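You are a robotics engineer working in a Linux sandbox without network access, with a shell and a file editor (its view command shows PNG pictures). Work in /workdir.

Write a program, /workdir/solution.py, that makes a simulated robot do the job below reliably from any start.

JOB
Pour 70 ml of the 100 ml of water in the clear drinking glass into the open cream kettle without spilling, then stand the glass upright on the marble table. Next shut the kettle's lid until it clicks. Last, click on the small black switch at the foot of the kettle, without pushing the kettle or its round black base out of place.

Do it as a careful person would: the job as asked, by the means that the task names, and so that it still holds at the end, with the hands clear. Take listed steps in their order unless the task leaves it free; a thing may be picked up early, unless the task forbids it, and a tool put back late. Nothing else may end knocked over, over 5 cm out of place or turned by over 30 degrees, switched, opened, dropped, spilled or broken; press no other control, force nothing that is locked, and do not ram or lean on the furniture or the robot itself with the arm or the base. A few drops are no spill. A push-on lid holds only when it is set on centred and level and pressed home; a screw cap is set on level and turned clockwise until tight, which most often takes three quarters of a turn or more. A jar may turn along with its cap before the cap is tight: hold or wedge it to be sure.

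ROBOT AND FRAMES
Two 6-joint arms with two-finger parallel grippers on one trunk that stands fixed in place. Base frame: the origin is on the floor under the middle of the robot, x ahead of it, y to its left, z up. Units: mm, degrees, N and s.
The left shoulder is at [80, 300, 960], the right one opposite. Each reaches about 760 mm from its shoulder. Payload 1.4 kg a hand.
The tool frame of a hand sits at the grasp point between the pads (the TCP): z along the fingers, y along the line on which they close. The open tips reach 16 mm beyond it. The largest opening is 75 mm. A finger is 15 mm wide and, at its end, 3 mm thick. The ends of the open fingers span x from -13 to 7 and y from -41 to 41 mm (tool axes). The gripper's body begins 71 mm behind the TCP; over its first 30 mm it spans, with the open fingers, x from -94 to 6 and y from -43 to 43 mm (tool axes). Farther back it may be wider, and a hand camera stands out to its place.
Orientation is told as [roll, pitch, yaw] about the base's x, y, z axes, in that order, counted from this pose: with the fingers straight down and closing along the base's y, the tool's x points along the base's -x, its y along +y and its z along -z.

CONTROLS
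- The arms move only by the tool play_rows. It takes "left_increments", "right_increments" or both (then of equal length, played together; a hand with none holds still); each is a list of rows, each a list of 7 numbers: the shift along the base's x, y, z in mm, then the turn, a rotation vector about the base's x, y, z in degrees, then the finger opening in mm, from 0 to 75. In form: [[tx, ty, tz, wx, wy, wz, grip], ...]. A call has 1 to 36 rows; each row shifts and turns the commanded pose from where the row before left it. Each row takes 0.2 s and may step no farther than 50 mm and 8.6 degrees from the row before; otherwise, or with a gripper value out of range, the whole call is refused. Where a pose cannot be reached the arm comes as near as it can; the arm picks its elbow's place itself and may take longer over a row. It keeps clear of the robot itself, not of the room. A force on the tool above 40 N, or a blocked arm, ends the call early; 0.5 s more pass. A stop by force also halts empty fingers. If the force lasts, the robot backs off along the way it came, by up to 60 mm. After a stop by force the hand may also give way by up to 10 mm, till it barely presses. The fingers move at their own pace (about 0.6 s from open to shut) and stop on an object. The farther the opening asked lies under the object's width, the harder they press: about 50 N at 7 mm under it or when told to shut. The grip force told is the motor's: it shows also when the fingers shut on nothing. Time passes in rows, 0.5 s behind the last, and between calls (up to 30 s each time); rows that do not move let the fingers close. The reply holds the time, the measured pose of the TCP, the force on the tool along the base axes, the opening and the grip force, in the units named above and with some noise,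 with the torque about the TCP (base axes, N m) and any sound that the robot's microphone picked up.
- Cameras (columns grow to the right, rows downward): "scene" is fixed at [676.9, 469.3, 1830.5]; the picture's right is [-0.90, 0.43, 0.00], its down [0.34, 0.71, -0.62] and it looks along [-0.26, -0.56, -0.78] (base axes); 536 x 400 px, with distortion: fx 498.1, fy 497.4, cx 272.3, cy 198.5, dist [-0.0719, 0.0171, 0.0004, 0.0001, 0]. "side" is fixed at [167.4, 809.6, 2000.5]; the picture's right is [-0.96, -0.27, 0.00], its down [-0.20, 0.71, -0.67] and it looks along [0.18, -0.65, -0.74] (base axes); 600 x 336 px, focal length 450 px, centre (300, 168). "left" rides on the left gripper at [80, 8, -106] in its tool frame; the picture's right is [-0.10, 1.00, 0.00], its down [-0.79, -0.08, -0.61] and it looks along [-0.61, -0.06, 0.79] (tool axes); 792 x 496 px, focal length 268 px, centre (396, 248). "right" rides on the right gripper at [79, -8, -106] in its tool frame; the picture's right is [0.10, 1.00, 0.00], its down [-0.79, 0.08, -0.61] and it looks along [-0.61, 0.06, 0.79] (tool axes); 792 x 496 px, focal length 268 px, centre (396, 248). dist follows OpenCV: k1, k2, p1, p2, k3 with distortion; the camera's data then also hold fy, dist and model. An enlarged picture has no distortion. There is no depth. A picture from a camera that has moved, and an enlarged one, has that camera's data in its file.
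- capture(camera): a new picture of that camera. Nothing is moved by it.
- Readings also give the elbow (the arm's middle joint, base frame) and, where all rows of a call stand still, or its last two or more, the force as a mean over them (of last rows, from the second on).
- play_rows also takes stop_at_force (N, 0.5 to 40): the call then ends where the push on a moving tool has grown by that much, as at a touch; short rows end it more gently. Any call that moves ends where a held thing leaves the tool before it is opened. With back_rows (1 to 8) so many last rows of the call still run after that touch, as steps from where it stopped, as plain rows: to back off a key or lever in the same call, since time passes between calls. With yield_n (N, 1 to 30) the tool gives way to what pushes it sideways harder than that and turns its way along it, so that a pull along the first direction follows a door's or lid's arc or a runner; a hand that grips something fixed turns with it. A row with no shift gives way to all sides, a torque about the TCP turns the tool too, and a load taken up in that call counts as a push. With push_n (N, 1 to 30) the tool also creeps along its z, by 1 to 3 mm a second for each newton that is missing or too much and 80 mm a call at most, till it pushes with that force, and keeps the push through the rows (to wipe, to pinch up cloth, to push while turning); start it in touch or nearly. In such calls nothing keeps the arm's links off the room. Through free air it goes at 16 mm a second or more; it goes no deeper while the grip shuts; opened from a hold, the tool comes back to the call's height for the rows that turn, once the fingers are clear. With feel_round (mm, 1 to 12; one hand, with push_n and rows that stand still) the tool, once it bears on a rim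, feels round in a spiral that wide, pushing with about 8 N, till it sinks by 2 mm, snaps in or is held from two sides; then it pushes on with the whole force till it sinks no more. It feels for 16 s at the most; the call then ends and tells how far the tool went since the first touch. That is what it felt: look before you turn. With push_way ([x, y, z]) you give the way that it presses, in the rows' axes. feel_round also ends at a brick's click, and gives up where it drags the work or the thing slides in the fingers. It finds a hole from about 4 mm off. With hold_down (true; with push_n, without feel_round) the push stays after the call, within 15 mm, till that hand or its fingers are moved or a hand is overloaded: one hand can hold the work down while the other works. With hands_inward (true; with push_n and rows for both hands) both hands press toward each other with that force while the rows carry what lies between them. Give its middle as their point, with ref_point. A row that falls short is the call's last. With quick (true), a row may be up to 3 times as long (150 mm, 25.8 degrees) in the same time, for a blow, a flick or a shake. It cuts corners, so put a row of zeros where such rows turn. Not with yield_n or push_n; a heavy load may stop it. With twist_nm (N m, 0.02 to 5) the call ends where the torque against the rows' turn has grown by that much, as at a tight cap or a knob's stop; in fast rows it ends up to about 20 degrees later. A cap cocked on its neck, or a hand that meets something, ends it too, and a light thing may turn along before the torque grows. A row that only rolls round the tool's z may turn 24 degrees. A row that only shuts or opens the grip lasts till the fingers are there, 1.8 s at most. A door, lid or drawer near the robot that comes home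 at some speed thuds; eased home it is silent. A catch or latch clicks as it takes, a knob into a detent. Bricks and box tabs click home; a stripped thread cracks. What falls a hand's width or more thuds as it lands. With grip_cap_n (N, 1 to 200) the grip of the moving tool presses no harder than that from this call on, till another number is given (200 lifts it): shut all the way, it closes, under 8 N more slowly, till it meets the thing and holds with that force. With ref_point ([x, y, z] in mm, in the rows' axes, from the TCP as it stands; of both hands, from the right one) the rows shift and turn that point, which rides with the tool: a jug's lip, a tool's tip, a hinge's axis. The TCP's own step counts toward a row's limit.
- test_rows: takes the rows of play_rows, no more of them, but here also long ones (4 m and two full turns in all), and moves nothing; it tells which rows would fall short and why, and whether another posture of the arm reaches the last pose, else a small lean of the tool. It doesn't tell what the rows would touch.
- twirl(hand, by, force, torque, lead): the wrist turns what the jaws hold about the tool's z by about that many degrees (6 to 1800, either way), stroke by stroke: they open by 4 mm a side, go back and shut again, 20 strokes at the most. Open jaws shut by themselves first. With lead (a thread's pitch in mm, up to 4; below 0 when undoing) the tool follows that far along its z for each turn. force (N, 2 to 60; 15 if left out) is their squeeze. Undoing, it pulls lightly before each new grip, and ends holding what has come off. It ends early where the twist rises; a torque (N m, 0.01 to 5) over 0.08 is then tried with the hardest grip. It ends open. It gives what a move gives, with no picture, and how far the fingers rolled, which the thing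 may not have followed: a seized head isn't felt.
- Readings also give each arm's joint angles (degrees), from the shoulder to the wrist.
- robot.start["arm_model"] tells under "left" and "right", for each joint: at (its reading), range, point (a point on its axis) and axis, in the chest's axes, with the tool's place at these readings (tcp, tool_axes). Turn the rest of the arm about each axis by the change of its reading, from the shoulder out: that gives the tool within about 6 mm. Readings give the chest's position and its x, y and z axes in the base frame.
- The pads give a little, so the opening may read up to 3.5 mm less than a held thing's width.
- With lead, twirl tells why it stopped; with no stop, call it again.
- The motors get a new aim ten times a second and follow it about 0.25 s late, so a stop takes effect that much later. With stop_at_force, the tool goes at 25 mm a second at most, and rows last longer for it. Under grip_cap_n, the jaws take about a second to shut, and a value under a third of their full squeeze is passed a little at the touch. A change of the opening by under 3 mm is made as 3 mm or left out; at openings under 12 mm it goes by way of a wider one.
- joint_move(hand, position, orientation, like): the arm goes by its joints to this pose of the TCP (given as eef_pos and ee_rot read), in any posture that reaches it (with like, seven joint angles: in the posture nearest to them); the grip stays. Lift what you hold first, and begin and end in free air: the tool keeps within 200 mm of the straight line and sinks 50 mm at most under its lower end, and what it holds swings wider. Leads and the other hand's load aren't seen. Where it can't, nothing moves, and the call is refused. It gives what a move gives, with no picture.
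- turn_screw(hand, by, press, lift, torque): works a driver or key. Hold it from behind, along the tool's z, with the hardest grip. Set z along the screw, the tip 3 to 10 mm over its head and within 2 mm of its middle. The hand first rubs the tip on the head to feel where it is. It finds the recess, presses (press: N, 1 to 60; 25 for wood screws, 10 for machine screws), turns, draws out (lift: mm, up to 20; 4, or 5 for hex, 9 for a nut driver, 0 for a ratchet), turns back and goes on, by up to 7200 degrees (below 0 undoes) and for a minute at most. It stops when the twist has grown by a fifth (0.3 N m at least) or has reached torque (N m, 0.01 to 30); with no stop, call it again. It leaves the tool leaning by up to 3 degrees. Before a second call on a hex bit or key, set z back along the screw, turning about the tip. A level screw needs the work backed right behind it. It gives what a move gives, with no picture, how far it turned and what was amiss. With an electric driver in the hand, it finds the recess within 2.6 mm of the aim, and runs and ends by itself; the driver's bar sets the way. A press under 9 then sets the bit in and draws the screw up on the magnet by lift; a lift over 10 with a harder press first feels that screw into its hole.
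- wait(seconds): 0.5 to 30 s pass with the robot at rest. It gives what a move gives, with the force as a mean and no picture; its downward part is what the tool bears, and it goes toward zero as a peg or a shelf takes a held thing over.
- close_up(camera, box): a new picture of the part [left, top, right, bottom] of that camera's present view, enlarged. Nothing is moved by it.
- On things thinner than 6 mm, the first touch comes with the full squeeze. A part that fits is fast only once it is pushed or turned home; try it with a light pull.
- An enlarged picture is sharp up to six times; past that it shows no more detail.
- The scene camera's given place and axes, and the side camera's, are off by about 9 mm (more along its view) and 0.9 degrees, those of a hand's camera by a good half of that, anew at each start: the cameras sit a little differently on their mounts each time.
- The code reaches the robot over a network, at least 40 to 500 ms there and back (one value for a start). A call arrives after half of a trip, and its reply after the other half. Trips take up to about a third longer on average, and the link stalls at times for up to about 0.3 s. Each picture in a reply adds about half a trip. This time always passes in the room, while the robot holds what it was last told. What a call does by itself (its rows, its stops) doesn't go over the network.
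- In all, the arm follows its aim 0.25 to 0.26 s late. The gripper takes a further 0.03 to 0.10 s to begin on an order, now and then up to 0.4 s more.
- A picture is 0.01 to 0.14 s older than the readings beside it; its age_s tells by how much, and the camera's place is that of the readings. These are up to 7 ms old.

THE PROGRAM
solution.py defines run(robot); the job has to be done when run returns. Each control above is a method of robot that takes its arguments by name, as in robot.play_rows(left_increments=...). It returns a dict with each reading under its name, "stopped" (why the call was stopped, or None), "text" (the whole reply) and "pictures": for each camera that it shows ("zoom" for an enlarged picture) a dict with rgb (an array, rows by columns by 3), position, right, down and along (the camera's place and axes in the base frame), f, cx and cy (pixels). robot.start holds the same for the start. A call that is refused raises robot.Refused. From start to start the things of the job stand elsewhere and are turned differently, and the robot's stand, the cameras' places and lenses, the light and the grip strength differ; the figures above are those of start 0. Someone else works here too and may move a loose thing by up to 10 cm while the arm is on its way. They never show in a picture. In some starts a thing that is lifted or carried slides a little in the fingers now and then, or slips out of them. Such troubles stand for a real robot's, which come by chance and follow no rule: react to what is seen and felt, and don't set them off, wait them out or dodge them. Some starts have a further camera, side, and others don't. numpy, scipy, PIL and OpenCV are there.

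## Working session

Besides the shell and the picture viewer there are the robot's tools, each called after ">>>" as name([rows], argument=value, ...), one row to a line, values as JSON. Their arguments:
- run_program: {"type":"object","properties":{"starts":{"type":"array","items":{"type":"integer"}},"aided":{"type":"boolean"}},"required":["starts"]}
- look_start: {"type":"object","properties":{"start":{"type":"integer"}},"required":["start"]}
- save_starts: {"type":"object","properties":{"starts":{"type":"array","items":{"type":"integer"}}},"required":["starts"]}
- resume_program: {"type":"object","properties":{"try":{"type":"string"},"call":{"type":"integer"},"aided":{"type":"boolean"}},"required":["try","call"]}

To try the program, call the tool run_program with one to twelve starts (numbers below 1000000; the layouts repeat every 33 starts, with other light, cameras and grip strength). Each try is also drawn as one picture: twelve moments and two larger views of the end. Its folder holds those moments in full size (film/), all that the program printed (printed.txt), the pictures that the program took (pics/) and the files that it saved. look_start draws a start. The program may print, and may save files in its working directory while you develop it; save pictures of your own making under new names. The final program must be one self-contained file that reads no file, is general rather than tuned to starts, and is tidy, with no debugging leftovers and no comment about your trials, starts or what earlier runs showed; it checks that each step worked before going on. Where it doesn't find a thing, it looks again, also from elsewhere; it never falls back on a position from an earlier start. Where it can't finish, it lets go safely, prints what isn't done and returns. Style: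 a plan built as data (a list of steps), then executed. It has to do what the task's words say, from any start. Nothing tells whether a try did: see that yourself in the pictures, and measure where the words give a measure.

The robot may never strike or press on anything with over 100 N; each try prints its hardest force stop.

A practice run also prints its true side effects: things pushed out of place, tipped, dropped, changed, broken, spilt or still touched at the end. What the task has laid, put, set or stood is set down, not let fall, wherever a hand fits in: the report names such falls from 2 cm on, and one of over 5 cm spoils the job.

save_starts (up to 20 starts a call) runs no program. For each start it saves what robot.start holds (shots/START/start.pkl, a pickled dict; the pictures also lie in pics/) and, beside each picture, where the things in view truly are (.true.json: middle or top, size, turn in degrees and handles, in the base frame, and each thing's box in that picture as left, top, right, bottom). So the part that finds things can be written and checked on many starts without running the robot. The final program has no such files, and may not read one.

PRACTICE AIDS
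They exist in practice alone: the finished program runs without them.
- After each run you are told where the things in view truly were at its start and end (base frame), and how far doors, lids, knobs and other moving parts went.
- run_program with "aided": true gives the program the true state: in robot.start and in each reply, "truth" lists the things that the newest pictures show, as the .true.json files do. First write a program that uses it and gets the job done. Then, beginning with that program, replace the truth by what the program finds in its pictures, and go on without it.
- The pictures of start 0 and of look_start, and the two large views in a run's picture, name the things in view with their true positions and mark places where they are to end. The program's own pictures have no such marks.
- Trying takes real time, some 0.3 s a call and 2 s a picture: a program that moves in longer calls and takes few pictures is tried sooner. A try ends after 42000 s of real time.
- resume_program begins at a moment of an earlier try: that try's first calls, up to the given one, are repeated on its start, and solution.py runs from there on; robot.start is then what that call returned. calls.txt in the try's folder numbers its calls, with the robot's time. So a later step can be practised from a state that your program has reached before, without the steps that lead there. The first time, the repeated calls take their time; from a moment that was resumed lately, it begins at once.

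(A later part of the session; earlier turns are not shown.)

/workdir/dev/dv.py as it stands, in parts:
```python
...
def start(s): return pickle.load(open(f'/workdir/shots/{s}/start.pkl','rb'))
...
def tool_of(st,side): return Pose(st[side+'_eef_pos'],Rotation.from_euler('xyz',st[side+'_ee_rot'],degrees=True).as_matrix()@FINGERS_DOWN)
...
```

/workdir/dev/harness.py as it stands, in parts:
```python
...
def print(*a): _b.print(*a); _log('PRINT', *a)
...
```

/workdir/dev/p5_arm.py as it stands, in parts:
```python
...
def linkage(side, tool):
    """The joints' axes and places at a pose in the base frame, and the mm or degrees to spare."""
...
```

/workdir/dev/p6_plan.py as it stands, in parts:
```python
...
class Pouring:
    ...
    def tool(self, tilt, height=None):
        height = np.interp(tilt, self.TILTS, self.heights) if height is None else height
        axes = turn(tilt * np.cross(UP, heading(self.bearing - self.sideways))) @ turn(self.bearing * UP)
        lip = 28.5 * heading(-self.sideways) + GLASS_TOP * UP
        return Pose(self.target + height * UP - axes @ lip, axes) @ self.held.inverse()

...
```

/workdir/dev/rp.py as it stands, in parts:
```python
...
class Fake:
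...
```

```bash
cd /workdir/dev; cat dv.py rp.py ed.py lay.py; cat ../runs/012_start28/log.txt | cut -c1-220 | head -230
```

```text
import json,glob,pickle,os
for _f in sorted(glob.glob('/workdir/dev/p[1-9]_*.py')): exec(compile(open(_f).read(),_f,'exec'))
np.set_printoptions(precision=1,suppress=True,linewidth=170)
def pic(f):
    f=f[:-4] if f.endswith('.png') else f
    c=json.load(open(f+'.json')); c['rgb']=cv2.imread(f+'.png')[...,::-1].copy(); return c
def start(s): return pickle.load(open(f'/workdir/shots/{s}/start.pkl','rb'))
def paint(p,view,outs,s=1,rot=False,crop=None):
    im=cv2.resize(p['rgb'][...,::-1],None,fx=s,fy=s,interpolation=cv2.INTER_CUBIC)
    for o,col in outs:
        for u in view.project(o.points if hasattr(o,'points') else o): cv2.circle(im,tuple(np.int32(((u+.5)*s-.5)*16)),14,col,-1,cv2.LINE_AA,4)
    if crop is not None:
        c=(np.array(crop)*s).astype(int); im=im[max(c[1],0):c[3],max(c[0],0):c[2]]
    return im[::-1,::-1].copy() if rot else im
def sheet(ims,cols,f='/tmp/v/a.png',w=None):
    if w: ims=[cv2.resize(i,(w,int(w*i.shape[0]/i.shape[1])),interpolation=cv2.INTER_AREA) for i in ims]
    h=max(i.shape[0] for i in ims);W=max(i.shape[1] for i in ims); ims=[cv2.copyMakeBorder(i,0,h-i.shape[0],0,W-i.shape[1],0) for i in ims]
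    while len(ims)%cols: ims.append(np.zeros_like(ims[0]))
    cv2.imwrite(f,np.vstack([np.hstack(ims[i:i+cols]) for i in range(0,len(ims),cols)]))
def tool_of(st,side): return Pose(st[side+'_eef_pos'],Rotation.from_euler('xyz',st[side+'_ee_rot'],degrees=True).as_matrix()@FINGERS_DOWN)
def bundle(make,D,items,free,rounds=4,reach=3,sd=4):
    """items: [view,pose,prior,about,spread,key]; make(D,key)->outline fn. Gauss-Newton on shape parameters with poses marginalised."""
    D=dict(D); D0=dict(D)
    for it in range(rounds):
        n=len(free); H=np.eye(n)/sd**2; b=-np.array([D[k]-D0[k] for k in free])/sd**2; sc=[]; cache={}
        for item in items:
            v,pose,prior,about,spread,key=item
            if key not in cache: cache[key]=[make(D,key)]+[make({**D,k:D[k]+1.0},key) for k in free]
            outs=cache[key]; m=refine(v,outs[0],pose,prior,about,spread,(reach*2,reach*1.5,reach,reach)); item[1]=pose=m.pose; sc.append(m.score)
            e=outs[0](v,pose); px=v.project(e.points); off=np.linspace(-reach,reach,21)[:,None]
            r=np.maximum(e.response(v,px+off[...,None]*e.normals,.8),0); pk=r.max(0); o=(r/(pk+1e-6))**3*np.exp(-1.5*(off/reach)**2)+1e-6; o/=o.sum(0); miss=(o*off).sum(0)
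            w=.5*np.tanh(pk)**2/((o*(off-miss)**2).sum(0)+.64)/(1+(miss/(.6*reach))**2)
            from scipy.spatial import cKDTree
            S=[]
            for f in outs[1:]:
                e2=f(v,pose); p2=v.project(e2.points); d,j=cKDTree(np.c_[p2,e2.normals*12]).query(np.c_[px,e.normals*12])
                s=((p2[j]-px)*(e.normals+e2.normals[j])/2).sum(1); s[(d>9)|(abs(s)<.03)]=0; S.append(s)
            pull=np.stack([((v.project(e.points+.1*a)-px)*e.normals).sum(1)/.1 for a in np.eye(3)],1); mv=pose@prior.inverse(); pv=mv(about)
            J=np.c_[np.array(S).T,pull,np.cross(e.points-pv,pull)]; A=(J.T*w)@J; c=(J.T*w)@miss
            K=np.diag(1/np.r_[spread[:3],np.radians(spread[3:])]**2); A[n:,n:]+=K; c[n:]-=K@np.r_[pv-about,np.radians(turn_vector(mv.axes))]
            X=A[:n,n:]@np.linalg.inv(A[n:,n:]); v.slopes={}; H+=A[:n,:n]-X@A[n:,:n]; b+=c[:n]-X@c[n:]
        st=np.linalg.solve(H,b)
        for k,s in zip(free,st): D[k]=round(D[k]+float(np.clip(s,-3,3)),2)
        print('score %.3f min %.2f'%(np.mean(sc),min(sc)),flush=True)
    print({k:round(v,1) for k,v in D.items()}); return D
"""offline replay: python3 rp.py RUN [stop_call]; import and use replay(run, hooks)"""
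from dv import *
import sys
class Diverged(Exception): pass
class Fake:
    class Refused(Exception): pass
    def __init__(s,run):
        s.dir=f'/workdir/runs/{run}'; s.calls=pickle.load(open(s.dir+'/calls.pkl','rb')); s.i=0
        s.files=sorted(glob.glob(s.dir+'/pics/*.png')); s.files=[f for f in s.files if not os.path.basename(f).startswith('000')]
        s.index={}; k=0
        for i,(n,kw,r) in enumerate(s.calls):
            if n in('capture','close_up'): s.index[i]=s.files[k] if k<len(s.files) else None; k+=1
        s.start=s.calls[0][2]
        for c,p in s.start['pictures'].items(): p['rgb']=cv2.imread(f'{s.dir}/pics/000_{c}.png')[...,::-1].copy()
    def picture(s,i):
        p=dict(list(s.calls[i][2]['pictures'].values())[0]); p['rgb']=cv2.imread(s.index[i])[...,::-1].copy(); return p
    def truth(s,i):
        T={}
        for c in s.calls[:i+1]:
            for t in c[2].get('truth',[]) or []: T[t['name']]=t
        return T
def arm_of(F,side):
    arm=Arm(F,side); v=arm.view(F.start['pictures'][side]); m=fit_fingers(v,side,arm.tool_in(v)); arm.mount=m.pose.inverse()@v.camera
    s=int(F.dir.split('start')[1]); from lay import LAY; arm.site=Pose(LAY[s%33][0]+[0,0,860]); return arm
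def sited(F,arm,i,lid=82,sw=0,op=0,reach=36):
    "view of call i (a capture) with the site fitted"
    v=arm.view(F.picture(i)); v.cover(hand_solids(op),arm.tool_in(v))
    m=fit_site(v,solids_outline(kettle_solids(lid,sw)+[q.at(Pose([55,356,0])) for q in PRESS],[SLAB.at(Pose([-157,0,0]))]),reach)
    arm.site=arm.site@m.pose; v.put(m.pose.inverse()@v.camera); return v
def sub(f,*pairs):
    s=open('/workdir/dev/'+f).read()
    for a,b in zip(pairs[::2],pairs[1::2]):
        assert s.count(a)==1,(s.count(a),a[:80]); s=s.replace(a,b)
    open('/workdir/dev/'+f,'w').write(s)
def fn(f,name,new):
    "replace a top-level def or a method"
    import re
    s=open('/workdir/dev/'+f).read(); m=re.search(r'^( *)def '+name+r'\(',s,re.M); ind=m.group(1)
    e=re.search(r'\n\n+(?='+(r' {0,%d}'%len(ind))+r'\S)',s[m.start():]); end=m.start()+e.start() if e else len(s.rstrip('\n'))
    s=s[:m.start()]+new.strip('\n')+s[end:] if new else s[:m.start()]+s[end:].lstrip('\n')
    open('/workdir/dev/'+f,'w').write(s)
import json,glob,numpy as np
LAY=[]
for s in range(33):
    d={}
    for f in glob.glob(f'/workdir/shots/{s}/pics/*.true.json'):
        for t in json.load(open(f))['things']: d.setdefault(t['name'],t)
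    LAY.append((np.array(d['kettle base']['centre'])*[1,1,0],np.array(d['table glass']['centre'])*[1,1,0]))
== ready the hands
  #1 t2.7 l n9 at [ 299.9  300.4 1010.9] miss [-0.1  0.4  0.9 -0.   0.2  0. ] lift 0.0 open 75.1 F [ 1.2 -0.7  2.1]  
      fit_fingers 0.76 n234 [301.2 301.8 897.9] [  -0.8 -179.6   -1.1] (0.4s)
  #2 t5.6 r n8 at [ 301.3 -298.4 1010.8] miss [1.3 1.6 0.8 0.3 0.2 0.1] lift 0.0 open 75.1 F [ 1.9 -1.1  2.4]  
      fit_fingers 0.89 n195 [ 403.2 -299.5  879.1] [ -0.7 179.4   0.5] (0.3s)
== find the kettle
  #3 capture scene TRUE glass [-34. 157.  45.] tilt 0
      search_kettle 0.95 n159 [628.1 -49.  843.9] [-0.4 -0.1  0.8] (0.9s)
      find_table_edge 0.90 n73 [-155.2   -0.    -0. ] [ 0.   0.  -0.1] (0.0s)
== find the glass
      choose_route leave [0. 0. 0.] arrive [0. 0. 0.] to [-250.  170.  190.] room 155 (0.7s)
  #4 t10.3 l n7 at [-250.9  173.7  189.8] miss [-0.9  3.7 -0.2  0.2  0.6 -0.3] lift 0.0 open 0.0 F [-1.1  3.8 -2. ]  
  #5 capture left TRUE glass [-34. 157.  45.] tilt 0
      square_to_room [ 0.8  2.8 -0.5] +-[0.1 0.2 0.2] (0.1s)
      fit_site 0.91 n427 cam moves [-13.7 -23.5 -16.2] turn [0.8 2.9 0.4] (1.1s)
      find_table_edge 0.73 n36 [-157.9    0.    -0. ] [ 0.   0.  -0.3] (0.0s)
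      find_press 0.78 n270 [ 56.1 359.3   0.2] [0.6 0.1 1.3] (0.3s)
      guess_glass [([-1.0, 160.0, -4.0], 0.8), ([-27.0, 158.0, -1.0], 0.79), ([-15.0, 158.0, -3.0], 0.77)] (0.5s)
      choose_route leave [0. 0. 0.] arrive [0. 0. 0.] to [-100.9  160.5  155. ] room 51 (1.0s)
  #6 t15.9 l n6 at [-104.5  161.6  155.3] miss [-3.5  1.   0.5  0.1 -0.2  0.3] lift 0.0 open 75.1 F [-5.9  1.8 -1.5]  
  #7 capture left TRUE glass [-34. 157.  45.] tilt 0
      square_to_room [-1.6  1.9 -2.2] +-[0.1 0.2 0.3] (0.1s)
      fit_site 0.82 n936 cam moves [ 2.   5.4 -5.5] turn [-1.   0.3  0.4] (1.4s)
  #8 close_up left TRUE glass [-34. 157.  45.] tilt 0
      fit_glass 0.67 n277 centre [-29.7 157.   44.8] lean 0.3 moved [-28.6  -3.7  -0.2  -0.2  -0.2   1.6] (0.7s)
      measure_water 98.93222242888395 (0.2s)
== move the glass into the open
      choose_route leave [0. 0. 0.] arrive [0. 0. 0.] to [-78.8 133.8  87.4] room 19 (0.9s)
  #9 t22.2 l n6 at [-81.6 135.8  89. ] miss [-2.8  1.9  1.8 -0.   0.2 -0.3] lift 0.0 open 70.0 F [-4.7  4.6 -0.6]  
  #10 t23.4 l n1 at [-81.6 135.9  89. ] miss [-2.8  2.   1.8 -0.   0.2 -0.3] lift 0.0 open 70.0 F [-3.5  3.2  0. ]  
  #11 t24.5 l n1 at [-78.1 133.1  87.8] miss [ 0.7 -0.7  0.4 -0.1 -0.1  0.1] lift 0.0 open 70.0 F [-3.9  3.6 -0.7]  
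  #12 capture left TRUE glass [-34. 157.  45.] tilt 0
      square_to_room [ 0.   0.6 -0.6] +-[0.1 0.2 0.4] (0.1s)
      fit_site 0.72 n634 cam moves [-3.3 -1.9 -4.9] turn [ 0.7  0.5 -1. ] (1.1s)
  #13 close_up left TRUE glass [-34. 157.  45.] tilt 0
      fit_glass 0.70 n238 centre [-32.5 156.5  44.3] lean 0.3 moved [-2.8 -0.4 -0.7 -0.2 -0.2 -1.1] (0.7s)
  #14 t28.2 l n1 at [-81.1 133.   86.3] miss [ 0.4 -0.4 -0.4 -0.  -0.3  0.3] lift 0.0 open 70.0 F [-3.5  2.5  0. ]  
  #15 t30.3 l n6 at [-36.4 156.   63.8] miss [-4.  -0.4  2.7  0.3  0.   0.2] lift 0.0 open 70.0 F [-5.3  1.8  0.4]  
  #16 t31.5 l n1 at [-33.2 155.4  61.4] miss [-1.  -1.   0.1 -0.   0.1 -0.2] lift 0.0 open 70.0 F [-5.1  2.1  0.6]  
  #17 capture left TRUE glass [-34. 157.  45.] tilt 0
      square_to_room [-1.1 -1.  -0.5] +-[0.2 0.2 0.4] (0.1s)
      fit_site 0.67 n549 cam moves [-3.8  1.8 -0.9] turn [ 0.2 -0.5  1. ] (0.9s)
  #18 close_up left TRUE glass [-34. 157.  45.] tilt 0
      fit_glass 0.74 n239 centre [-33.  157.6  43.3] lean 0.9 moved [-0.3  0.8 -1.  -0.4 -0.4  1.6] (0.6s)
  #19 t35.0 l n1 at [-31.1 155.4  60.6] miss [ 1.5 -1.8  0.2 -0.4 -0.1 -0.5] lift 0.0 open 70.0 F [-4.3  1.8  1. ]  
  #20 t36.1 l n1 at [-31.4 157.4  60.9] miss [ 1.2  0.2  0.5 -0.2 -0.2 -0.2] lift 0.0 open 70.0 F [-3.2  1.   0.4]  
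      squared held [57.2  0.6 25.3] [-51.8   0.5 -24.4] (0.0s)
  #21 t37.8 l n0 at [-31.2 157.8  61.2] miss [ 1.4  0.6  0.8 -0.4 -0.3  0.3] lift 0.0 open 55.8 F [-2.3  0.9  0.2]  
  #22 t40.4 l n8 at [-31.1 158.6  68.3] miss [ 1.   1.5 -7.1  0.1  0.6  0.2] lift 2.2 open 55.8 F [ 0.4  0.1 -3.4]  
  #23 t41.5 l n1 at [-31.3 157.8  69.9] miss [ 0.9  0.7 -5.5  0.3  0.6  0.2] lift 2.2 open 55.8 F [-2.   1.2 -2.9]  
  #24 t42.6 l n1 at [-31.9 158.1  77. ] miss [0.7 0.9 1.6 0.1 0.  0.1] lift 2.2 open 55.8 F [ 5.  -2.8 -1.6]  
      choose_route leave [0. 0. 0.] arrive [ 0.  0. 60.] to [-103.6  133.7   77.5] room 15 (1.3s)
  #25 t47.3 l n11 at [-104.2  134.2   82.1] miss [-0.4  0.4  4.6 -0.  -0.1  0.2] lift 2.2 open 55.8 F [0.6 0.9 0.2]  
  #26 capture left TRUE glass [-105.  134.   71.] tilt 1
      square_to_room [-0.9  2.4 -1.4] +-[0.1 0.2 0.4] (0.1s)
      fit_site 0.86 n753 cam moves [ 2.  -1.5  2.8] turn [-0.4  0.7 -0.9] (1.3s)
  #27 close_up left TRUE glass [-105.  134.   71.] tilt 1
      fit_glass 0.75 n241 centre [-104.4  134.6   69. ] lean 1.4 moved [-0.3 -0.2  0.2  0.8 -0.  -1.1] (0.7s)
      squared held [57.1  0.4 24.9] [-51.8  -0.2 -24.6] (0.0s)
  #28 t51.1 l n1 at [-104.5  132.9   79.3] miss [-0.9 -1.9  5.1  0.3 -0.3  0.1] lift 2.2 open 55.8 F [ 0.1 -0.2  0.7]  
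  #29 t52.3 l n1 at [-103.7  135.6   74.7] miss [-0.5  0.8  0.4 -0.1 -0.1  0.1] lift 2.2 open 55.8 F [-1.1 -0.9 -0.4]  
  #30 t55.5 l n10 at [-102.8  135.8   59.6] miss [ 0.7  1.   5.3 -0.5 -0.4 -0.3] lift 0.0 open 55.8 F [-1.9 -0.2  3.6]  
  #31 t56.8 l n1 at [-102.8  135.8   59.8] miss [ 0.4  1.   0.2 -0.5 -0.4 -0.3] lift 0.0 open 55.8 F [-2.2  0.5  0.9]  
  #32 t58.5 l n0 at [-103.1  135.5   59.8] miss [ 0.2  0.7  0.2 -0.4 -0.4 -0.4] lift 0.0 open 74.8 F [-1.   0.3  1.1]  
  #33 t60.5 l n5 at [-157.4  128.6   85.4] miss [-0.1 -1.5  0.1 -0.3  0.1 -0.2] lift 0.0 open 74.8 F [ 3.3 -1.5  0. ]  
      choose_route leave [0. 0. 0.] arrive [0. 0. 0.] to [-205.2  134.7  155. ] room 24 (0.8s)
  #34 t62.9 l n3 at [-208.5  133.8  147.1] miss [-3.8 -1.  -7.6  0.9  0.6 -0.1] lift 0.0 open 74.8 F [-0.4 -0.4 -2.8]  
  #35 capture left TRUE glass [-108.  133.   45.] tilt 0
      square_to_room [-0.2 -0.5  0.1] +-[0.1 0.2 0.2] (0.1s)
      fit_site 0.85 n678 cam moves [ 6.  -4.6  7.7] turn [-0.  -0.6  0.7] (1.0s)
  #36 close_up left TRUE glass [-108.  133.   45.] tilt 0
      fit_glass 0.74 n275 centre [-108.1  133.8   45.1] lean 0.3 moved [-3.1 -0.8  0.1  0.2  0.2 -2. ] (0.7s)
      measure_water 100.61582617069607 (0.2s)
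== take the glass
      choose_route leave [0. 0. 0.] arrive [0. 0. 0.] to [-168.1  133.9   33.3] room 25 (1.2s)
  #37 t69.3 l n7 at [-166.1  131.3   36.3] miss [ 2.2 -2.5  2.9 -0.7 -0.  -0.1] lift 0.0 open 74.8 F [-0.1  0.   3.3]  
  #38 t70.4 l n1 at [-166.1  131.3   36.3] miss [ 2.2 -2.5  2.9 -0.7 -0.  -0.1] lift 0.0 open 74.8 F [0.2 0.1 2.4]  
  #39 t71.6 l n1 at [-169.8  134.8   31.7] miss [-1.9  0.9 -1.5  0.3  0.  -0.3] lift 0.0 open 74.8 F [-0.3  0.5  2. ]  
  #40 t72.8 l n1 at [-169.4  135.6   31.7] miss [-1.5  1.7 -1.5  0.2  0.   0. ] lift 0.0 open 74.8 F [-1.2  1.3  3.2]  
  #41 t74.0 l n1 at [-168.5  134.7   32.2] miss [-0.5  0.8 -1.1  0.3  0.   0.1] lift 0.0 open 74.8 F [-0.8  2.3 -0.2]  
  #42 capture left TRUE glass [-108.  133.   45.] tilt 0
      square_to_room [-0.3  2.9 -1.3] +-[0.1 0.1 0.3] (0.1s)
      fit_site 0.86 n444 cam moves [ -9.5   3.3 -15.1] turn [-0.4  2.7 -2.3] (1.0s)
  #43 close_up left TRUE glass [-108.  133.   45.] tilt 0
      fit_glass 0.86 n112 centre [-101.7  131.1   42.4] lean 0.0 moved [ 6.5 -2.8 -2.6 -0.   0.  -2.5] (0.4s)
  #44 t77.7 l n3 at [-164.7  131.1   27.3] miss [-3.5 -0.  -3.   0.4  0.2  0.3] lift 0.0 open 74.8 F [-1.3 -0.3 -2.3]  
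  #45 t79.2 l n1 at [-160.6  131.1   28.7] miss [ 0.7 -0.  -2.   0.2  0.3 -0.2] lift 0.0 open 74.8 F [-0.2 -0.3 -2.9]  
  #46 t81.4 l n6 at [-103.9  130.    29.9] miss [-1.7 -1.1  4.8 -0.5 -0.4 -0.2] lift 0.0 open 74.8 F [-3.4  1.4  1.2]  
  #47 t82.6 l n1 at [-102.3  129.8   23.5] miss [-0.7 -1.4 -1.8  0.   0.1 -0.2] lift 0.0 open 74.8 F [-3.   0.8  2.3]  
  #48 capture left TRUE glass [-108.  133.   45.] tilt 0
      square_to_room [-0.2  3.4  1.5] +-[0.1 0.1 0.3] (0.1s)
      fit_site 0.92 n74 cam moves [12.5  0.1 -4.5] turn [-0.2  3.4  1.7] (0.9s)
  #49 close_up left TRUE glass [-108.  133.   45.] tilt 0
      fit_glass 0.72 n44 centre [-108.2  133.9   42.3] lean 0.3 moved [-6.5  3.  -0.1  0.3  0.   0.2] (0.2s)
  #50 t85.5 l n1 at [-106.9  134.6   17.5] miss [ 0.6  0.3 -7.9  0.6  0.8  0.2] lift 0.0 open 74.8 F [ 2.5 -2.  -3. ]  
  #51 t86.7 l n1 at [-106.9  134.    26.3] miss [ 1.4 -0.2  0.9  0.1 -0.1  0.2] lift 0.0 open 74.8 F [ 1.6 -1.1 -3.5]  
      squared held [29.1  0.1  1.3] [-57.1  -0.2  -5. ] (0.0s)
  #52 t88.4 l n0 at [-108.   134.6   25.7] miss [ 0.3  0.4  0.4  0.1 -0.1  0.2] lift 0.0 open 51.3 F [ 1.6 -1.8 -0.7]  
  #53 t91.0 l n8 at [-110.7  135.4   36.7] miss [-2.8  1.3 -3.3  0.6  0.6 -0.1] lift 2.2 open 51.3 F [ 1.  -0.3 -5.3]  
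  #54 t92.1 l n1 at [-109.1  134.2   39.9] miss [-0.9  0.1 -0.3  0.3  0.1  0.1] lift 2.2 open 51.3 F [-0.9  0.2 -5.5]  
== pour the water
      choose_route leave [ 0.  0. 60.] arrive [0. 0. 0.] to [-53.1 110.  259.1] room 21 (1.3s)
  #55 t97.9 l n15 at [-56.9 109.1 261.3] miss [-3.6 -0.8  2.7 -0.1 -0.1  0.1] lift 2.2 open 51.3 F [-1.7  0.2 -2.3]  
  #56 capture left TRUE glass [-34. 108. 273.] tilt 1
      square_to_room [-0.  -1.1  1.6] +-[0.2 0.2 0.4] (0.1s)
      fit_site 0.86 n208 cam moves [18.6 -3.3  0.6] turn [ 0.1 -1.2 -0.3] (0.6s)
  #57 close_up left TRUE glass [-34. 108. 273.] tilt 1
      fit_glass 0.81 n192 centre [-35.6 106.6 272. ] lean 2.8 moved [ 3.4 -2.8 -3.3 -2.2 -2.5 -2.4] (0.5s)
      squared held [31.9 -0.7  5.9] [-56.7   0.6  -8.2] (0.0s)
      aim_glass sideways 72 heights [108, 102, 93, 78, 66, 54, 33] spare [42, 29, 19, 13, 11, 11, 14] (1.5s)
  #58 t104.7 l n18 at [ -0.8  53.9 272.2] miss [-1.5  1.4  3.2 -0.3  0.1  0.2] lift 2.2 open 51.3 F [-6.4  4.9 -5.6]  
  #59 t105.8 l n1 at [ -0.3  53.5 271.2] miss [-1.1  1.   2.2  0.   0.  -0. ] lift 2.2 open 51.3 F [ 1.  -0.6 -1.5]  
  #60 t106.9 l n1 at [  0.7  53.4 270. ] miss [-0.2  0.9  0.9 -0.  -0.  -0. ] lift 2.2 open 51.3 F [1.6 0.2 1.3]  
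  #61 capture left TRUE glass [  5.  48. 278.] tilt 29
      square_to_room [-0.6  0.3  1.6] +-[0.1 0.2 0.4] (0.1s)
      fit_site 0.84 n220 cam moves [-0.1 -1.3 -1.7] turn [-0.4 -0.1 -0.9] (0.7s)
  #62 close_up left TRUE glass [  5.  48. 278.] tilt 29
      fit_glass 0.81 n192 centre [  2.9  46.1 278. ] lean 27.8 moved [ 1.3 -1.2 -0.5 -0.8 -1.   0.1] (0.5s)
      squared held [31.6 -1.2  7.6] [-56.5   0.9  -9.3] (0.0s)
      aim_glass sideways 72 heights [108, 102, 93, 78, 66, 54, 33] spare [40, 27, 16, 11, 10, 9, 13] (1.6s)
  #63 t110.3 l n1 at [  0.9  52.  266.3] miss [ 1.1 -1.5 -3.3 -0.  -0.3 -0.2] lift 2.2 open 51.3 F [-2.6  2.3 -3.6]  
  #64 t111.4 l n1 at [ -0.1  52.1 268.1] miss [ 0.2 -1.4 -1.4  0.1  0.1 -0.1] lift 2.2 open 51.3 F [-5.6  3.3 -6. ]  
  #65 t115.2 l n13 at [  1.   65.5 271.1] miss [-0.2  1.5  3.8  0.  -0.2  0.4] lift 2.2 open 51.3 F [-6.2  4.5 -4.7]  
  #66 capture left TRUE glass [  3.  52. 272.] tilt 71
      square_to_room [0.8 3.  2.2] +-[0.1 0.2 0.2] (0.1s)
      fit_site 0.70 n320 cam moves [ 2.9  6.3 -0.3] turn [0.8 1.9 5.1] (0.6s)
  #67 close_up left TRUE glass [  3.  52. 272.] tilt 71
      fit_glass 0.70 n192 centre [ -0.2  53.1 274.3] lean 70.1 moved [ 0.3 -0.3  0.2 -0.4 -0.2 -1.5] (0.5s)
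      squared held [31.3 -1.   7.9] [-56.2   0.7 -10.9] (0.0s)
      true_tilt 69.8554228456487 (1.2s)
  #68 t118.3 l n1 at [  1.9  63.1 269.3] miss [ 0.7 -0.3  2.8 -0.1 -0.5  0.1] lift 2.2 open 51.3 F [ 5.4 -2.9  1.5]  
  #69 capture left TRUE glass [  3.  50. 271.] tilt 74
      square_to_room [0.7 3.1 2.7] +-[0.1 0.2 0.2] (0.1s)
      fit_site 0.71 n331 cam moves [1.8 6.8 0.9] turn [0.8 1.9 5.1] (0.5s)
  #70 close_up left TRUE glass [  3.  50. 271.] tilt 74
      fit_glass 0.68 n174 centre [ 11.6  35.3 271.2] lean 74.2 moved [  7.8 -14.8   0.1   1.4   1.    3.4] (0.5s)
      squared held [17.1 -1.2 16.8] [-56.8   0.6  -7.1] (0.0s)
      true_tilt 73.77201216529913 (1.1s)
  #72 t125.8 l n10 at [  0.6  49.4 253.9] miss [ -0.3  -4.3 -15.6   1.3   1.6  -0. ] lift 1.5 open 51.3 F [ 4.8 -3.1 -0.4]  
  #73 t128.3 l n8 at [ -2.3  26.9 246.4] miss [  1.2  -3.7 -16.1   1.4   1.7  -0. ] lift 1.5 open 51.3 F [ 3.3 -2.1 -2.1]  
== stand the glass on the table
      choose_route leave [0. 0. 0.] arrive [  0.   0. 150.] to [-119.8  135.7   89. ] room 15 (1.5s)
  #74 t135.0 l n20 at [-122.1  136.8   90.4] miss [-2.1  1.2  1.6  0.5 -0.1 -0.1] lift 1.5 open 51.3 F [0.7 0.9 1.1]  
  #75 capture left TRUE glass [-131.  141.  113.] tilt 1
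      square_to_room [0.2 0.1 1.7] +-[0.1 0.2 0.4] (0.1s)
      fit_site 0.85 n800 cam moves [-8.7  8.6  8.6] turn [ 0.7 -0.5  2.2] (1.2s)
  #76 close_up left TRUE glass [-131.  141.  113.] tilt 1
      fit_glass 0.84 n220 centre [-130.2  142.   110.5] lean 1.2 moved [-14.9   1.5 -13.2   0.6   0.7   1.2] (0.6s)
      squared held [32.1 -0.4  3.7] [-56.8   0.1  -6.4] (0.0s)
  #77 t139.4 l n5 at [-109.   136.5   42.8] miss [-3.8  1.4 -1.2  0.2  0.8 -0.4] lift 1.5 open 51.3 F [-1.4  0.3 -1.2]  
  #78 t140.5 l n1 at [-105.3  135.2   44.6] miss [ 0.1  0.1  0.3 -0.  -0.1  0.3] lift 1.5 open 51.3 F [-3.1  1.4  0.3]  
  #79 t143.7 l n10 at [-102.2  134.1   31.6] miss [ 3.6 -1.   7.1 -0.6 -1.3  0.6] lift 0.0 open 51.3 F [-1.7  1.6  3.5]  
  #80 t144.9 l n1 at [-102.2  134.2   31.9] miss [ 3.1 -0.9  0.1 -0.6 -1.3  0.6] lift 0.0 open 51.3 F [ 1.3 -1.1 -1.5]  
  #81 t146.6 l n0 at [-103.6  135.2   28.1] miss [ 1.5  0.1 -3.6  0.  -0.5  0.7] lift 0.0 open 75.1 F [ 0.3  0.4 -2.2]  
  #82 t148.6 l n5 at [-165.8  134.8   32.9] miss [-1.2 -0.2 -5.3  0.6  0.7  0.1] lift 0.0 open 75.1 F [ 2.9 -1.1 -2.9]  
== check the water
      choose_route leave [0. 0. 0.] arrive [0. 0. 0.] to [-205.2  134.7  155. ] room 30 (1.0s)
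  #83 t151.7 l n6 at [-206.2  134.1  153.3] miss [-1.2 -0.6 -1.6  0.4 -0.2 -0.3] lift 0.0 open 75.1 F [-3.7  2.2 -2.9]  
  #84 capture left TRUE glass [-108.  134.   45.] tilt 0
      square_to_room [-0.3 -0.5  0.6] +-[0.1 0.2 0.2] (0.1s)
      fit_site 0.85 n680 cam moves [ 8.9 -4.3  4.8] turn [ 0.  -0.8  1.3] (1.0s)
  #85 close_up left TRUE glass [-108.  134.   45.] tilt 0
      fit_glass 0.72 n278 centre [-108.4  134.3   46. ] lean 0.3 moved [-2.9 -0.3  1.   0.1 -0.3 -1.4] (0.7s)
      measure_water 30.207050614011514 (0.2s)
PRINT Poured 70 ml; 30 ml are left in the glass.
== look at the lid and the switch
      choose_route leave [0. 0. 0.] arrive [0. 0. 0.] to [-250.  170.  190.] room 56 (0.8s)
  #86 t156.7 l n3 at [-246.6  169.7  190.2] miss [ 3.4 -0.2 -0.  -0.3 -0.2  0. ] lift 0.0 open 0.0 F [ 2.1 -1.8  1. ]  
      choose_route leave [0. 0. 0.] arrive [0. 0. 0.] to [-240. -150.  185.] room 129 (0.8s)
  #87 t159.5 r n5 at [-239.  -150.8  188.7] miss [ 1.  -0.8  3.7  0.2  0.   0.2] lift 0.0 open 0.0 F [ 1.3 -1.1  2. ]  
  #88 capture left TRUE glass [-108.  134.   45.] tilt 0
      square_to_room [ 0.2 -0.3 -1.7] +-[0.1 0.2 0.3] (0.1s)
      fit_site 0.89 n791 cam moves [ 0.2 -0.1  2.8] turn [ 0.3 -0.2 -0.2] (1.2s)
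  #89 close_up left TRUE glass [-108.  134.   45.] tilt 0
      measure_angle 82.0 (0.6s)
  #90 close_up left TRUE glass [-108.  134.   45.] tilt 0
      measure_angle 1.0 (0.2s)
== swing the lid down
  #91 capture right TRUE glass [-108.  134.   45.] tilt 0 lid 81.9 sw 0.0
      square_to_room [ 2.6 -1.7 -1.8] +-[0.1 0.2 0.2] (0.1s)
      fit_site 0.88 n490 cam moves [ -2.8 -22.5 -17.7] turn [ 2.8 -1.9 -1. ] (1.3s)
      choose_route leave [0. 0. 0.] arrive [0. 0. 0.] to [ -33.3 -104.7  314.5] room 28 (1.0s)
  #92 t168.1 r n9 at [ -37.6 -103.9  315.5] miss [-4.3  0.8  0.9  0.2  0.4 -0.2] lift 0.0 open 0.0 F [-2.7  0.   0.1]  
  #93 capture right TRUE glass [-108.  134.   45.] tilt 0 lid 81.9 sw 0.0
      square_to_room [-0.1  0.9 -0.3] +-[0.1 0.1 0.3] (0.1s)
      fit_site 0.90 n241 cam moves [ 1.1 -7.1  1.7] turn [-0.3  1.  -0.5] (0.6s)
  #94 t170.3 r n1 at [ -32.6 -107.3  313. ] miss [ 0.7 -2.4 -1.6  0.  -0.2 -0.2] lift 0.0 open 0.0 F [-4.  -0.7 -2.1]  
  #95 t174.1 r n14 at [-34.3  18.9 259.5] miss [-1.3 -2.5  7.3 -0.1 -0.4  0.1] lift 0.0 open 0.0 F [1.3 0.  1.7]  
== press the lid till it clicks
      choose_route leave [0. 0. 0.] arrive [0. 0. 0.] to [-33.2  21.2 252. ] room 11 (0.6s)
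  #96 t175.8 r n1 at [-34.3  18.9 259.4] miss [-1.3 -2.5  7.2 -0.1 -0.4  0.2] lift 0.0 open 0.0 F [ 0.8 -0.1  1.9]  
  #97 t176.9 r n1 at [-35.2  20.6 258.7] miss [-2.1 -1.7  6.6 -0.1 -0.4  0.2] lift 0.0 open 0.0 F [-1.8 -1.5 -0.6]  
  #98 t178.1 r n1 at [-32.3  22.6 252.6] miss [ 0.9  0.5  0.6 -0.1 -0.4  0.3] lift 0.0 open 0.0 F [ 0.2 -0.7  1.8]  
  #99 capture right TRUE glass [-108.  134.   45.] tilt 0 lid 2.8 sw 0.0
      square_to_room [ 1.4 -0.4  2.1] +-[0.2 0.2 0.4] (0.1s)
      fit_site 0.79 n376 cam moves [4.7 4.5 5.3] turn [ 1.  -0.2  2.3] (0.8s)
  #100 t180.7 r n2 at [-30.4  24.8 236.3] miss [  3.1   3.6 -15.5  -0.7   1.8  -0.6] lift 0.0 open 0.0 F [5.2 3.3 1.6]  
  #101 t182.1 r n2 at [-34.8  23.3 251. ] miss [-1.6  1.2 -1.   0.4 -0.1  0.1] lift 0.0 open 0.0 F [9.1 6.1 3.3]  
  #102 capture right TRUE glass [-108.  134.   45.] tilt 0 lid 2.8 sw 0.0
      square_to_room [ 0.2 -0.  -1. ] +-[0.2 0.2 0.4] (0.1s)
      fit_site 0.81 n403 cam moves [-2.4  5.6 -1.9] turn [0.1 0.1 0.9] (0.8s)
  #103 t184.7 r n2 at [-33.8  21.7 243.9] miss [-0.6 -0.7  4.9  0.3  0.1 -0. ] lift 0.0 open 0.0 F [4.5 3.2 3.7]  
  #104 t185.8 r n1 at [-34.1  21.4 239.1] miss [-0.8 -0.8  0.1  0.3  0.  -0.1] lift 0.0 open 0.0 F [3.2 3.4 1.7]  
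  #105 t187.7 r n4 at [-35.6  20.9 230.8] miss [-2.2 -1.1 -3.3 -0.6  0.6  0.5] lift -4.0 open 0.0 F [2.3 1.7 4.4]  
  #106 capture right TRUE glass [-108.  134.   45.] tilt 0 lid 2.2 sw 0.0
      square_to_room [-0.5  0.5 -2.1] +-[0.2 0.1 0.3] (0.1s)
      fit_site 0.76 n494 cam moves [ 2.5 -5.8  1.4] turn [-0.2  0.4 -2.5] (0.8s)
  #107 t190.9 r n4 at [-38.   20.1 227.4] miss [-4.6 -1.6 -6.8 -0.8  0.9  0.9] lift -7.5 open 0.0 F [0.9 0.8 6.8]  ['heard: click']
  #108 t193.6 r n9 at [-36.3  20.2 233.3] miss [-3.  -1.9 -0.8 -0.3  0.   0.5] lift 0.0 open 0.0 F [-5.7 -2.5 -2.2]  
  #109 t195.2 r n3 at [-36.1  22.4 271.8] miss [-2.9  0.2  2.7 -0.  -0.1  0.3] lift 0.0 open 0.0 F [-4.2 -2.3 -3.4]  
      choose_route leave [0. 0. 0.] arrive [0. 0. 0.] to [-250.  170.  190.] room 96 (0.7s)
  #110 t197.0 l n1 at [-248.6  170.1  189.1] miss [ 1.3  0.1 -0.9 -0.1  0.3 -0. ] lift 0.0 open 0.0 F [ 2.7 -1.3  2.3]  
      choose_route leave [-70.   0.   0.] arrive [0. 0. 0.] to [-240. -150.  185.] room 31 (1.3s)
  #111 t201.4 r n11 at [-241.4 -148.7  187.4] miss [-1.5  1.1  2.4  0.3 -0.1  0.5] lift 0.0 open 0.0 F [1.  1.8 2.2]  
  #112 capture left TRUE glass [-108.  134.   45.] tilt 0
      square_to_room [-0.3 -0.1 -1.5] +-[0.1 0.2 0.2] (0.1s)
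      fit_site 0.89 n732 cam moves [-0.6  0.  -0.6] turn [-0.1  0.1 -0. ] (1.1s)
  #113 close_up left TRUE glass [-108.  134.   45.] tilt 0
      measure_angle -1.0 (0.6s)
  #114 close_up left TRUE glass [-108.  134.   45.] tilt 0
      measure_angle 1.0 (0.2s)
== click the switch on
  #115 capture right TRUE glass [-108.  134.   45.] tilt 0 lid -0.0 sw 0.0
      square_to_room [-0.3 -0.8 -1.2] +-[0.1 0.2 0.2] (0.1s)
      fit_site 0.90 n540 cam moves [-4.9  1.  -4.5] turn [-0.4 -0.9 -0.6] (1.3s)
      choose_route leave [0. 0. 0.] arrive [0. 0. 0.] to [-129.7  -74.7   98.8] room 44 (0.9s)
  #116 t209.1 r n6 at [-131.8  -74.1  102.8] miss [-2.2  0.4  3.9  0.3 -0.2 -0.1] lift 0.0 open 0.0 F [-3.9 -1.1 -1.2]  
  #117 capture right TRUE glass [-108.  134.   45.] tilt 0 lid -0.0 sw 0.0
      square_to_room [ 0.2 -0.1 -0.5] +-[0.1 0.1 0.2] (0.1s)
      fit_site 0.85 n470 cam moves [ 3.5 -0.4  8.5] turn [-0.1 -0.1  0.1] (0.8s)
```

```bash
cd /workdir/dev; export OPENBLAS_NUM_THREADS=1; cat > t_lag.py <<'E'
from rp import *
def jac(side,tool): return np.array([np.r_[np.cross(a,tool.place-p)*np.pi/180,a] for a,p in linkage(side,tool)[0]]).T
for run in sys.argv[1:]:
    F=Fake(run)
    for side in('left','right'):
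        cmd=tool_of(F.start,side); q0=np.array(F.start[side+'_joint angles']); rows=[]
        for i,(n,kw,r) in enumerate(F.calls):
            if n!='play_rows' or side+'_increments' not in kw: continue
            last=None
            for row in kw[side+'_increments']:
                if np.any(row[:6]): last=np.array(row[:6])
                cmd=cmd+np.array(row[:6])
            t=tool_of(r,side); J=jac(side,t); lag=np.linalg.solve(J,cmd-t)
            if last is not None: rows.append((i,np.linalg.solve(J,last),lag))
        for j in range(6):
            up=[l[j] for i,m,l in rows if m[j]>.5]; dn=[l[j] for i,m,l in rows if m[j]<-.5]
            f=lambda a: '%5.2f [%5.2f %5.2f] n%d'%(np.median(a),*np.percentile(a,[15,85]),len(a)) if a else '-'
            print(run,side,j+1,'up',f(up),' down',f(dn))
E
python3 t_lag.py 012_start28 011_start14
```

```text
012_start28 left 1 up  0.35 [ 0.17  0.48] n11  down -0.09 [-0.43  0.21] n7
012_start28 left 2 up  0.48 [-0.18  0.85] n17  down -0.53 [-1.77 -0.12] n11
012_start28 left 3 up  0.11 [-0.44  0.31] n18  down -0.69 [-1.07 -0.37] n22
012_start28 left 4 up  0.25 [-2.56  0.59] n17  down -2.34 [-2.87 -0.42] n18
012_start28 left 5 up  0.33 [ 0.11  0.58] n14  down -0.35 [-0.56 -0.05] n15
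012_start28 left 6 up  0.30 [ 0.17  0.60] n10  down -0.22 [-0.33  0.17] n8
012_start28 right 1 up  0.26 [ 0.21  0.35] n4  down -0.06 [-0.21 -0.01] n3
012_start28 right 2 up  0.75 [ 0.53  0.88] n10  down -0.32 [-0.87  0.10] n10
012_start28 right 3 up  0.52 [ 0.02  1.14] n14  down -0.71 [-1.18 -0.30] n9
012_start28 right 4 up  0.52 [-0.13  2.26] n13  down -0.58 [-0.81 -0.22] n14
012_start28 right 5 up  0.40 [ 0.17  0.44] n5  down -0.33 [-0.49 -0.23] n4
012_start28 right 6 up  0.47 [ 0.23  0.47] n3  down -0.19 [-0.27 -0.11] n2
011_start14 left 1 up  0.34 [ 0.18  0.73] n11  down -0.30 [-0.49  0.34] n5
011_start14 left 2 up  0.27 [-0.05  0.51] n19  down -0.74 [-1.77 -0.20] n12
011_start14 left 3 up  0.22 [-0.22  0.52] n6  down -0.60 [-1.77 -0.25] n21
011_start14 left 4 up  0.39 [-2.10  0.74] n18  down -0.51 [-2.92 -0.10] n18
011_start14 left 5 up  0.41 [-0.01  0.68] n10  down -0.45 [-0.55 -0.10] n14
011_start14 left 6 up  0.39 [ 0.17  0.68] n13  down -0.03 [-0.47  0.50] n7
011_start14 right 1 up  0.06 [-0.17  0.27] n8  down -0.18 [-0.41 -0.04] n4
011_start14 right 2 up  0.20 [-0.01  0.51] n8  down -0.40 [-0.50 -0.21] n5
011_start14 right 3 up  0.24 [ 0.24  0.24] n1  down -0.35 [-0.55 -0.30] n7
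011_start14 right 4 up  0.48 [ 0.28  0.53] n8  down -0.30 [-0.85 -0.21] n5
011_start14 right 5 up  0.40 [ 0.28  0.68] n4  down -0.27 [-0.52 -0.09] n8
011_start14 right 6 up  0.12 [ 0.03  0.15] n4  down -0.33 [-0.58 -0.11] n4
```

```bash
cd /workdir/dev; export OPENBLAS_NUM_THREADS=1; cat > t_lag2.py <<'E'
from rp import *
np.set_printoptions(precision=2,suppress=True,linewidth=200)
def jac(side,tool): return np.array([np.r_[np.cross(a,tool.place-p)*np.pi/180,a] for a,p in linkage(side,tool)[0]]).T
F=Fake(sys.argv[1]); side=sys.argv[2]; a,b=map(int,sys.argv[3:5])
cmd=tool_of(F.start,side); qp=None
for i,(n,kw,r) in enumerate(F.calls):
    if n!='play_rows' or side+'_increments' not in kw: continue
    c0=cmd
    for row in kw[side+'_increments']: cmd=cmd+np.array(row[:6])
    t=tool_of(r,side); J=jac(side,t); lag=np.linalg.solve(J,cmd-t); q=np.array(r[side+'_joint angles'])
    if a<=i<=b: print(i,'dcmd',(cmd-c0)[:3].round(1),'dq_cmd',np.linalg.solve(J,cmd-c0).round(1),'dq',(q-qp).round(1),'lag',lag.round(1),'sp %.0f'%linkage(side,t)[1])
    qp=q
E
python3 t_lag2.py 012_start28 right 92 125;  python3 t_lag2.py 012_start28 left 44 52;python3 t_lag2.py 012_start28 left 63 74
```

```text
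92 dcmd [204.5  58.4 162.4] dq_cmd [ -6.9  46.3 -68.8  -4.9  27.8  -1.8] dq [ -9.3  32.8   0.  -44.6 -17.  -27.1 -11. ] lag [-0.3  0.7 -0.5 -0.6  0.4 -0.3] sp 76
94 dcmd [ 4.9  5.6 -4.5] dq_cmd [ 0.4  1.7 -1.7  0.8  0.2 -0.4] dq [ 0.2  1.6  0.  -1.   0.  -0.2 -0.4] lag [-0.   0.9 -1.2  0.2  0.4 -0.3] sp 76
95 dcmd [ -1.7 129.1 -57. ] dq_cmd [ 14.4  14.2  -7.5  -6.3 -14.4   2.6] dq [15.8  9.6  0.  -1.4 -8.6 15.3  2.3] lag [ 0.2  0.6  0.5 -0.8 -0.2  0.3] sp 75
96 dcmd [0. 0. 0.] dq_cmd [ 0. -0. -0.  0.  0.  0.] dq [0. 0. 0. 0. 0. 0. 0.] lag [ 0.2  0.6  0.5 -0.8 -0.3  0.3] sp 76
97 dcmd [0.  0.9 0.1] dq_cmd [ 0.1  0.1 -0.2  0.1 -0.1  0. ] dq [0.2 0.1 0.  0.  0.  0.2 0. ] lag [ 0.1  0.7  0.2 -0.6 -0.2  0.3] sp 76
98 dcmd [ 2.1  1.7 -6.6] dq_cmd [ 0.1  0.7  0.2 -0.6 -0.2  0.3] dq [ 0.1  0.7  0.   0.2 -0.9  0.1  0. ] lag [ 0.1  0.6  0.2 -0.2 -0.5  0.6] sp 76
100 dcmd [-8.1 -1.5 -4.7] dq_cmd [-0.5 -2.   4.3 -2.7  2.7  0.5] dq [-0.2 -0.3  0.   3.8 -2.  -1.9  0.9] lag [-0.2 -1.1  0.9 -1.   0.5  0.2] sp 83
101 dcmd [-3.1 -3.6 15.5] dq_cmd [-0.4 -1.7  0.5 -0.8  1.  -0.4] dq [-0.2 -1.9  0.   1.4 -1.7 -1.1 -0.2] lag [-0.4 -0.8 -0.2 -0.   0.5 -0.1] sp 81
103 dcmd [  3.5  -4.5 -10.4] dq_cmd [-1.   0.4  1.5 -1.6  1.6 -0.5] dq [-1.   0.   0.   1.  -0.9 -1.5 -0.1] lag [-0.3 -0.5  0.5 -0.8  0.4 -0.3] sp 81
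104 dcmd [ 0.6  0.7 -4.9] dq_cmd [ 0.1  0.3  0.6 -0.8 -0.1 -0.3] dq [ 0.   0.   0.   1.1 -1.   0.   0. ] lag [-0.3 -0.3  0.  -0.5  0.5 -0.6] sp 79
105 dcmd [ -7.3  -3.7 -55.9] dq_cmd [ 0.   1.2  3.   4.4 -0.1 -0.1] dq [-0.1  0.1  0.   0.9 -0.1 -0.6 -0.6] lag [-0.2  0.9  2.2  3.9 -0.3 -0.1] sp 79
107 dcmd [-10.1  -4.8 -44.6] dq_cmd [ 1.   0.4  2.3  5.4 -3.5  0. ] dq [1.  0.1 0.  0.5 0.2 3.  0.4] lag [-0.1  1.3  3.9  9.  -0.7 -0.1] sp 80
108 dcmd [18.4 10.1 93.2] dq_cmd [ -0.   -0.8  -5.2 -10.2   0.1   0.1] dq [-0.1 -0.1  0.  -0.3 -0.5  0.3  0.2] lag [-0.2  0.2 -0.6 -0.6 -0.2  0. ] sp 79
109 dcmd [-0.8  1.1 30.5] dq_cmd [ 0.2  0.9 -9.   8.9 -0.2  0.3] dq [ 0.2  0.   0.  -8.5  8.2  0.4  0.2] lag [-0.1  0.6 -0.3 -0.2 -0.2  0.1] sp 76
111 dcmd [-205.3 -167.7  -95.7] dq_cmd [ -7.4 -37.1  26.8  39.9  -8.   14. ] dq [ -2.4 -42.6   0.   43.8  26.6  15.2  13.5] lag [-0.1  0.4  0.2 -0.3 -0.5  0.1] sp 62
116 dcmd [118.4  75.1 -72.5] dq_cmd [ -2.   41.  -43.   14.3  19.3 -19.9] dq [ -4.2  36.9   0.  -25.7  -2.8 -22.3 -19.2] lag [-0.1  0.8 -0.3 -0.1  0.  -0.3] sp 65
118 dcmd [ 22.6  16.9 -34.1] dq_cmd [ 0.9  7.6 -2.9 -4.7 -0.7  0.5] dq [ 0.6  7.2  0.  -1.7 -4.6  0.3  0.2] lag [ 0.2  0.9 -0.8 -0.6 -0.3  0.1] sp 70
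119 dcmd [ 4.6  3.3 -1.1] dq_cmd [ 0.2  0.9 -0.8 -0.6 -0.3  0.1] dq [ 0.2  1.   0.  -1.  -0.7  0.2  0. ] lag [ 0.3  0.8 -0.7 -0.5 -0.4  0.1] sp 70
121 dcmd [-4.5  1.3 -0.2] dq_cmd [ 0.4 -0.7  1.1 -0.3 -0.2  0.2] dq [ 0.3  0.   0.   0.2 -0.5  0.2  0.1] lag [ 0.3  0.1  0.3 -0.5 -0.5  0.3] sp 70
122 dcmd [-3.9 -1.4 -0.4] dq_cmd [ 0.  -0.7  1.  -0.  -0.1  0.2] dq [ 0.2 -0.1  0.   1.3 -0.4  0.4  0.3] lag [ 0.2 -0.6 -0.1  0.1 -0.2  0.1] sp 71
123 dcmd [ 0.4 -0.6  7.1] dq_cmd [-0.2 -0.7 -0.4  0.5  0.3 -0.2] dq [ 0.  -0.3  0.  -0.1  0.4 -0.1  0. ] lag [ 0.  -0.9 -0.4  0.2  0.1 -0.1] sp 71
124 dcmd [ 1.2 -0.2  4.7] dq_cmd [-0.2 -0.3 -0.3  0.1  0.3 -0.2] dq [ 0.  -0.4  0.  -0.4  0.3  0.  -0.1] lag [-0.1 -0.8 -0.3 -0.   0.4 -0.2] sp 70
44 dcmd [ 20.2 -10.9   6.8] dq_cmd [ 2.1 -1.1 -5.7  9.3 -4.9 -1.4] dq [-1.7 -1.4  0.  -5.   9.2 -4.2  1.6] lag [ 0.5 -0.1 -0.9  0.5 -0.7 -0.1] sp 27
45 dcmd [3.5 0.  3. ] dq_cmd [ 0.5 -0.2 -0.5  0.2 -0.8 -0. ] dq [-0.5  0.   0.  -0.6  0.5 -1.1 -0.1] lag [ 0.4 -0.4 -0.7  0.2 -0.3 -0.1] sp 27
46 dcmd [ 53.8  -0.3 -15.5] dq_cmd [  4.1   9.  -12.3   3.3  -3.9   1.3] dq [ -4.8   7.9   0.  -11.9   2.5  -4.6  -0.9] lag [ 0.2  0.9 -0.5  0.1  0.   0.3] sp 30
47 dcmd [ 1.7  1.1 -4.8] dq_cmd [ 0.2  0.9 -0.5  0.2  0.   0.3] dq [ 0.   1.1  0.  -0.5  0.   0.1 -0.3] lag [ 0.3  0.6 -0.5  0.3  0.1  0.3] sp 30
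50 dcmd [-5.7  4.5  2.4] dq_cmd [ 0.  -1.3  1.9 -0.8  0.2 -0. ] dq [-0.1  0.   0.   1.3 -0.3  0.3 -0.1] lag [ 0.3 -0.5  0.1 -0.2 -0.2  0.3] sp 30
51 dcmd [-0.6 -0.3  7.9] dq_cmd [ 0.  -1.1  0.6 -0.4 -0.3 -0. ] dq [ 0.  -1.2  0.   0.2 -0.1 -0.1  0. ] lag [ 0.3 -0.6  0.4 -0.5 -0.4  0.2] sp 29
52 dcmd [0. 0. 0.] dq_cmd [ 0. -0. -0.  0.  0.  0.] dq [ 0.   0.   0.   0.3 -0.3  0.   0. ] lag [ 0.3 -0.5  0.1 -0.2 -0.4  0.2] sp 29
63 dcmd [-2.3  0.3  2.1] dq_cmd [-0.2  0.5 -2.1  2.4  0.5 -0.1] dq [ 0.2  0.3  0.  -0.8  1.   0.4  0. ] lag [-0.1 -0.5 -1.2 -2.6  0.3  0.4] sp 20
64 dcmd [-1.1  1.5  3.3] dq_cmd [ 0.1  0.1 -1.2  1.3  0.1 -0.1] dq [ 0.   0.4  0.  -1.4  1.4  0.   0. ] lag [-0.  -0.7 -1.1 -2.6  0.3  0.4] sp 18
65 dcmd [ 1.2 12.  -5.2] dq_cmd [-4.9  1.2  7.  -6.2 21.4 36.1] dq [  5.1   5.4   0.   -7.9   7.5  18.3 -36.9] lag [-0.1 -0.4 -0.4 -2.9  0.4  0.6] sp 10
68 dcmd [-0.3 -0.4 -1. ] dq_cmd [-0.5  0.1  0.5 -0.5  1.6  2.5] dq [ 0.5  0.1  0.   1.1 -1.5  1.2 -2.6] lag [-0.1 -0.4 -0.9 -2.1  0.6  0.5] sp 11
72 dcmd [ -1.6 -11.3  -2.4] dq_cmd [  7.1 -10.4  22.5 -21.1 -22.7 -37.9] dq [ -5.1  -4.4   0.    6.6  -5.  -18.9  39.4] lag [ 0.4 -1.6 -0.5 -2.8 -0.3  0.2] sp 18
73 dcmd [ -6.3 -23.3  -4.9] dq_cmd [  1.7  -4.   15.5 -20.2  -8.2 -26.3] dq [ -1.7  -4.9   0.   15.1 -17.4  -7.4  25.9] lag [ 0.3 -2.   0.1 -3.3 -0.4 -0.2] sp 40
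74 dcmd [-123.6  107.5 -168.8] dq_cmd [ -6.8   6.   43.5 -45.7  34.3  -9.1] dq [  5.4 -21.7   0.   72.2 -52.2  33.2   5.7] lag [ 0.1  0.  -0.9 -1.8  0.  -0.6] sp 44
```

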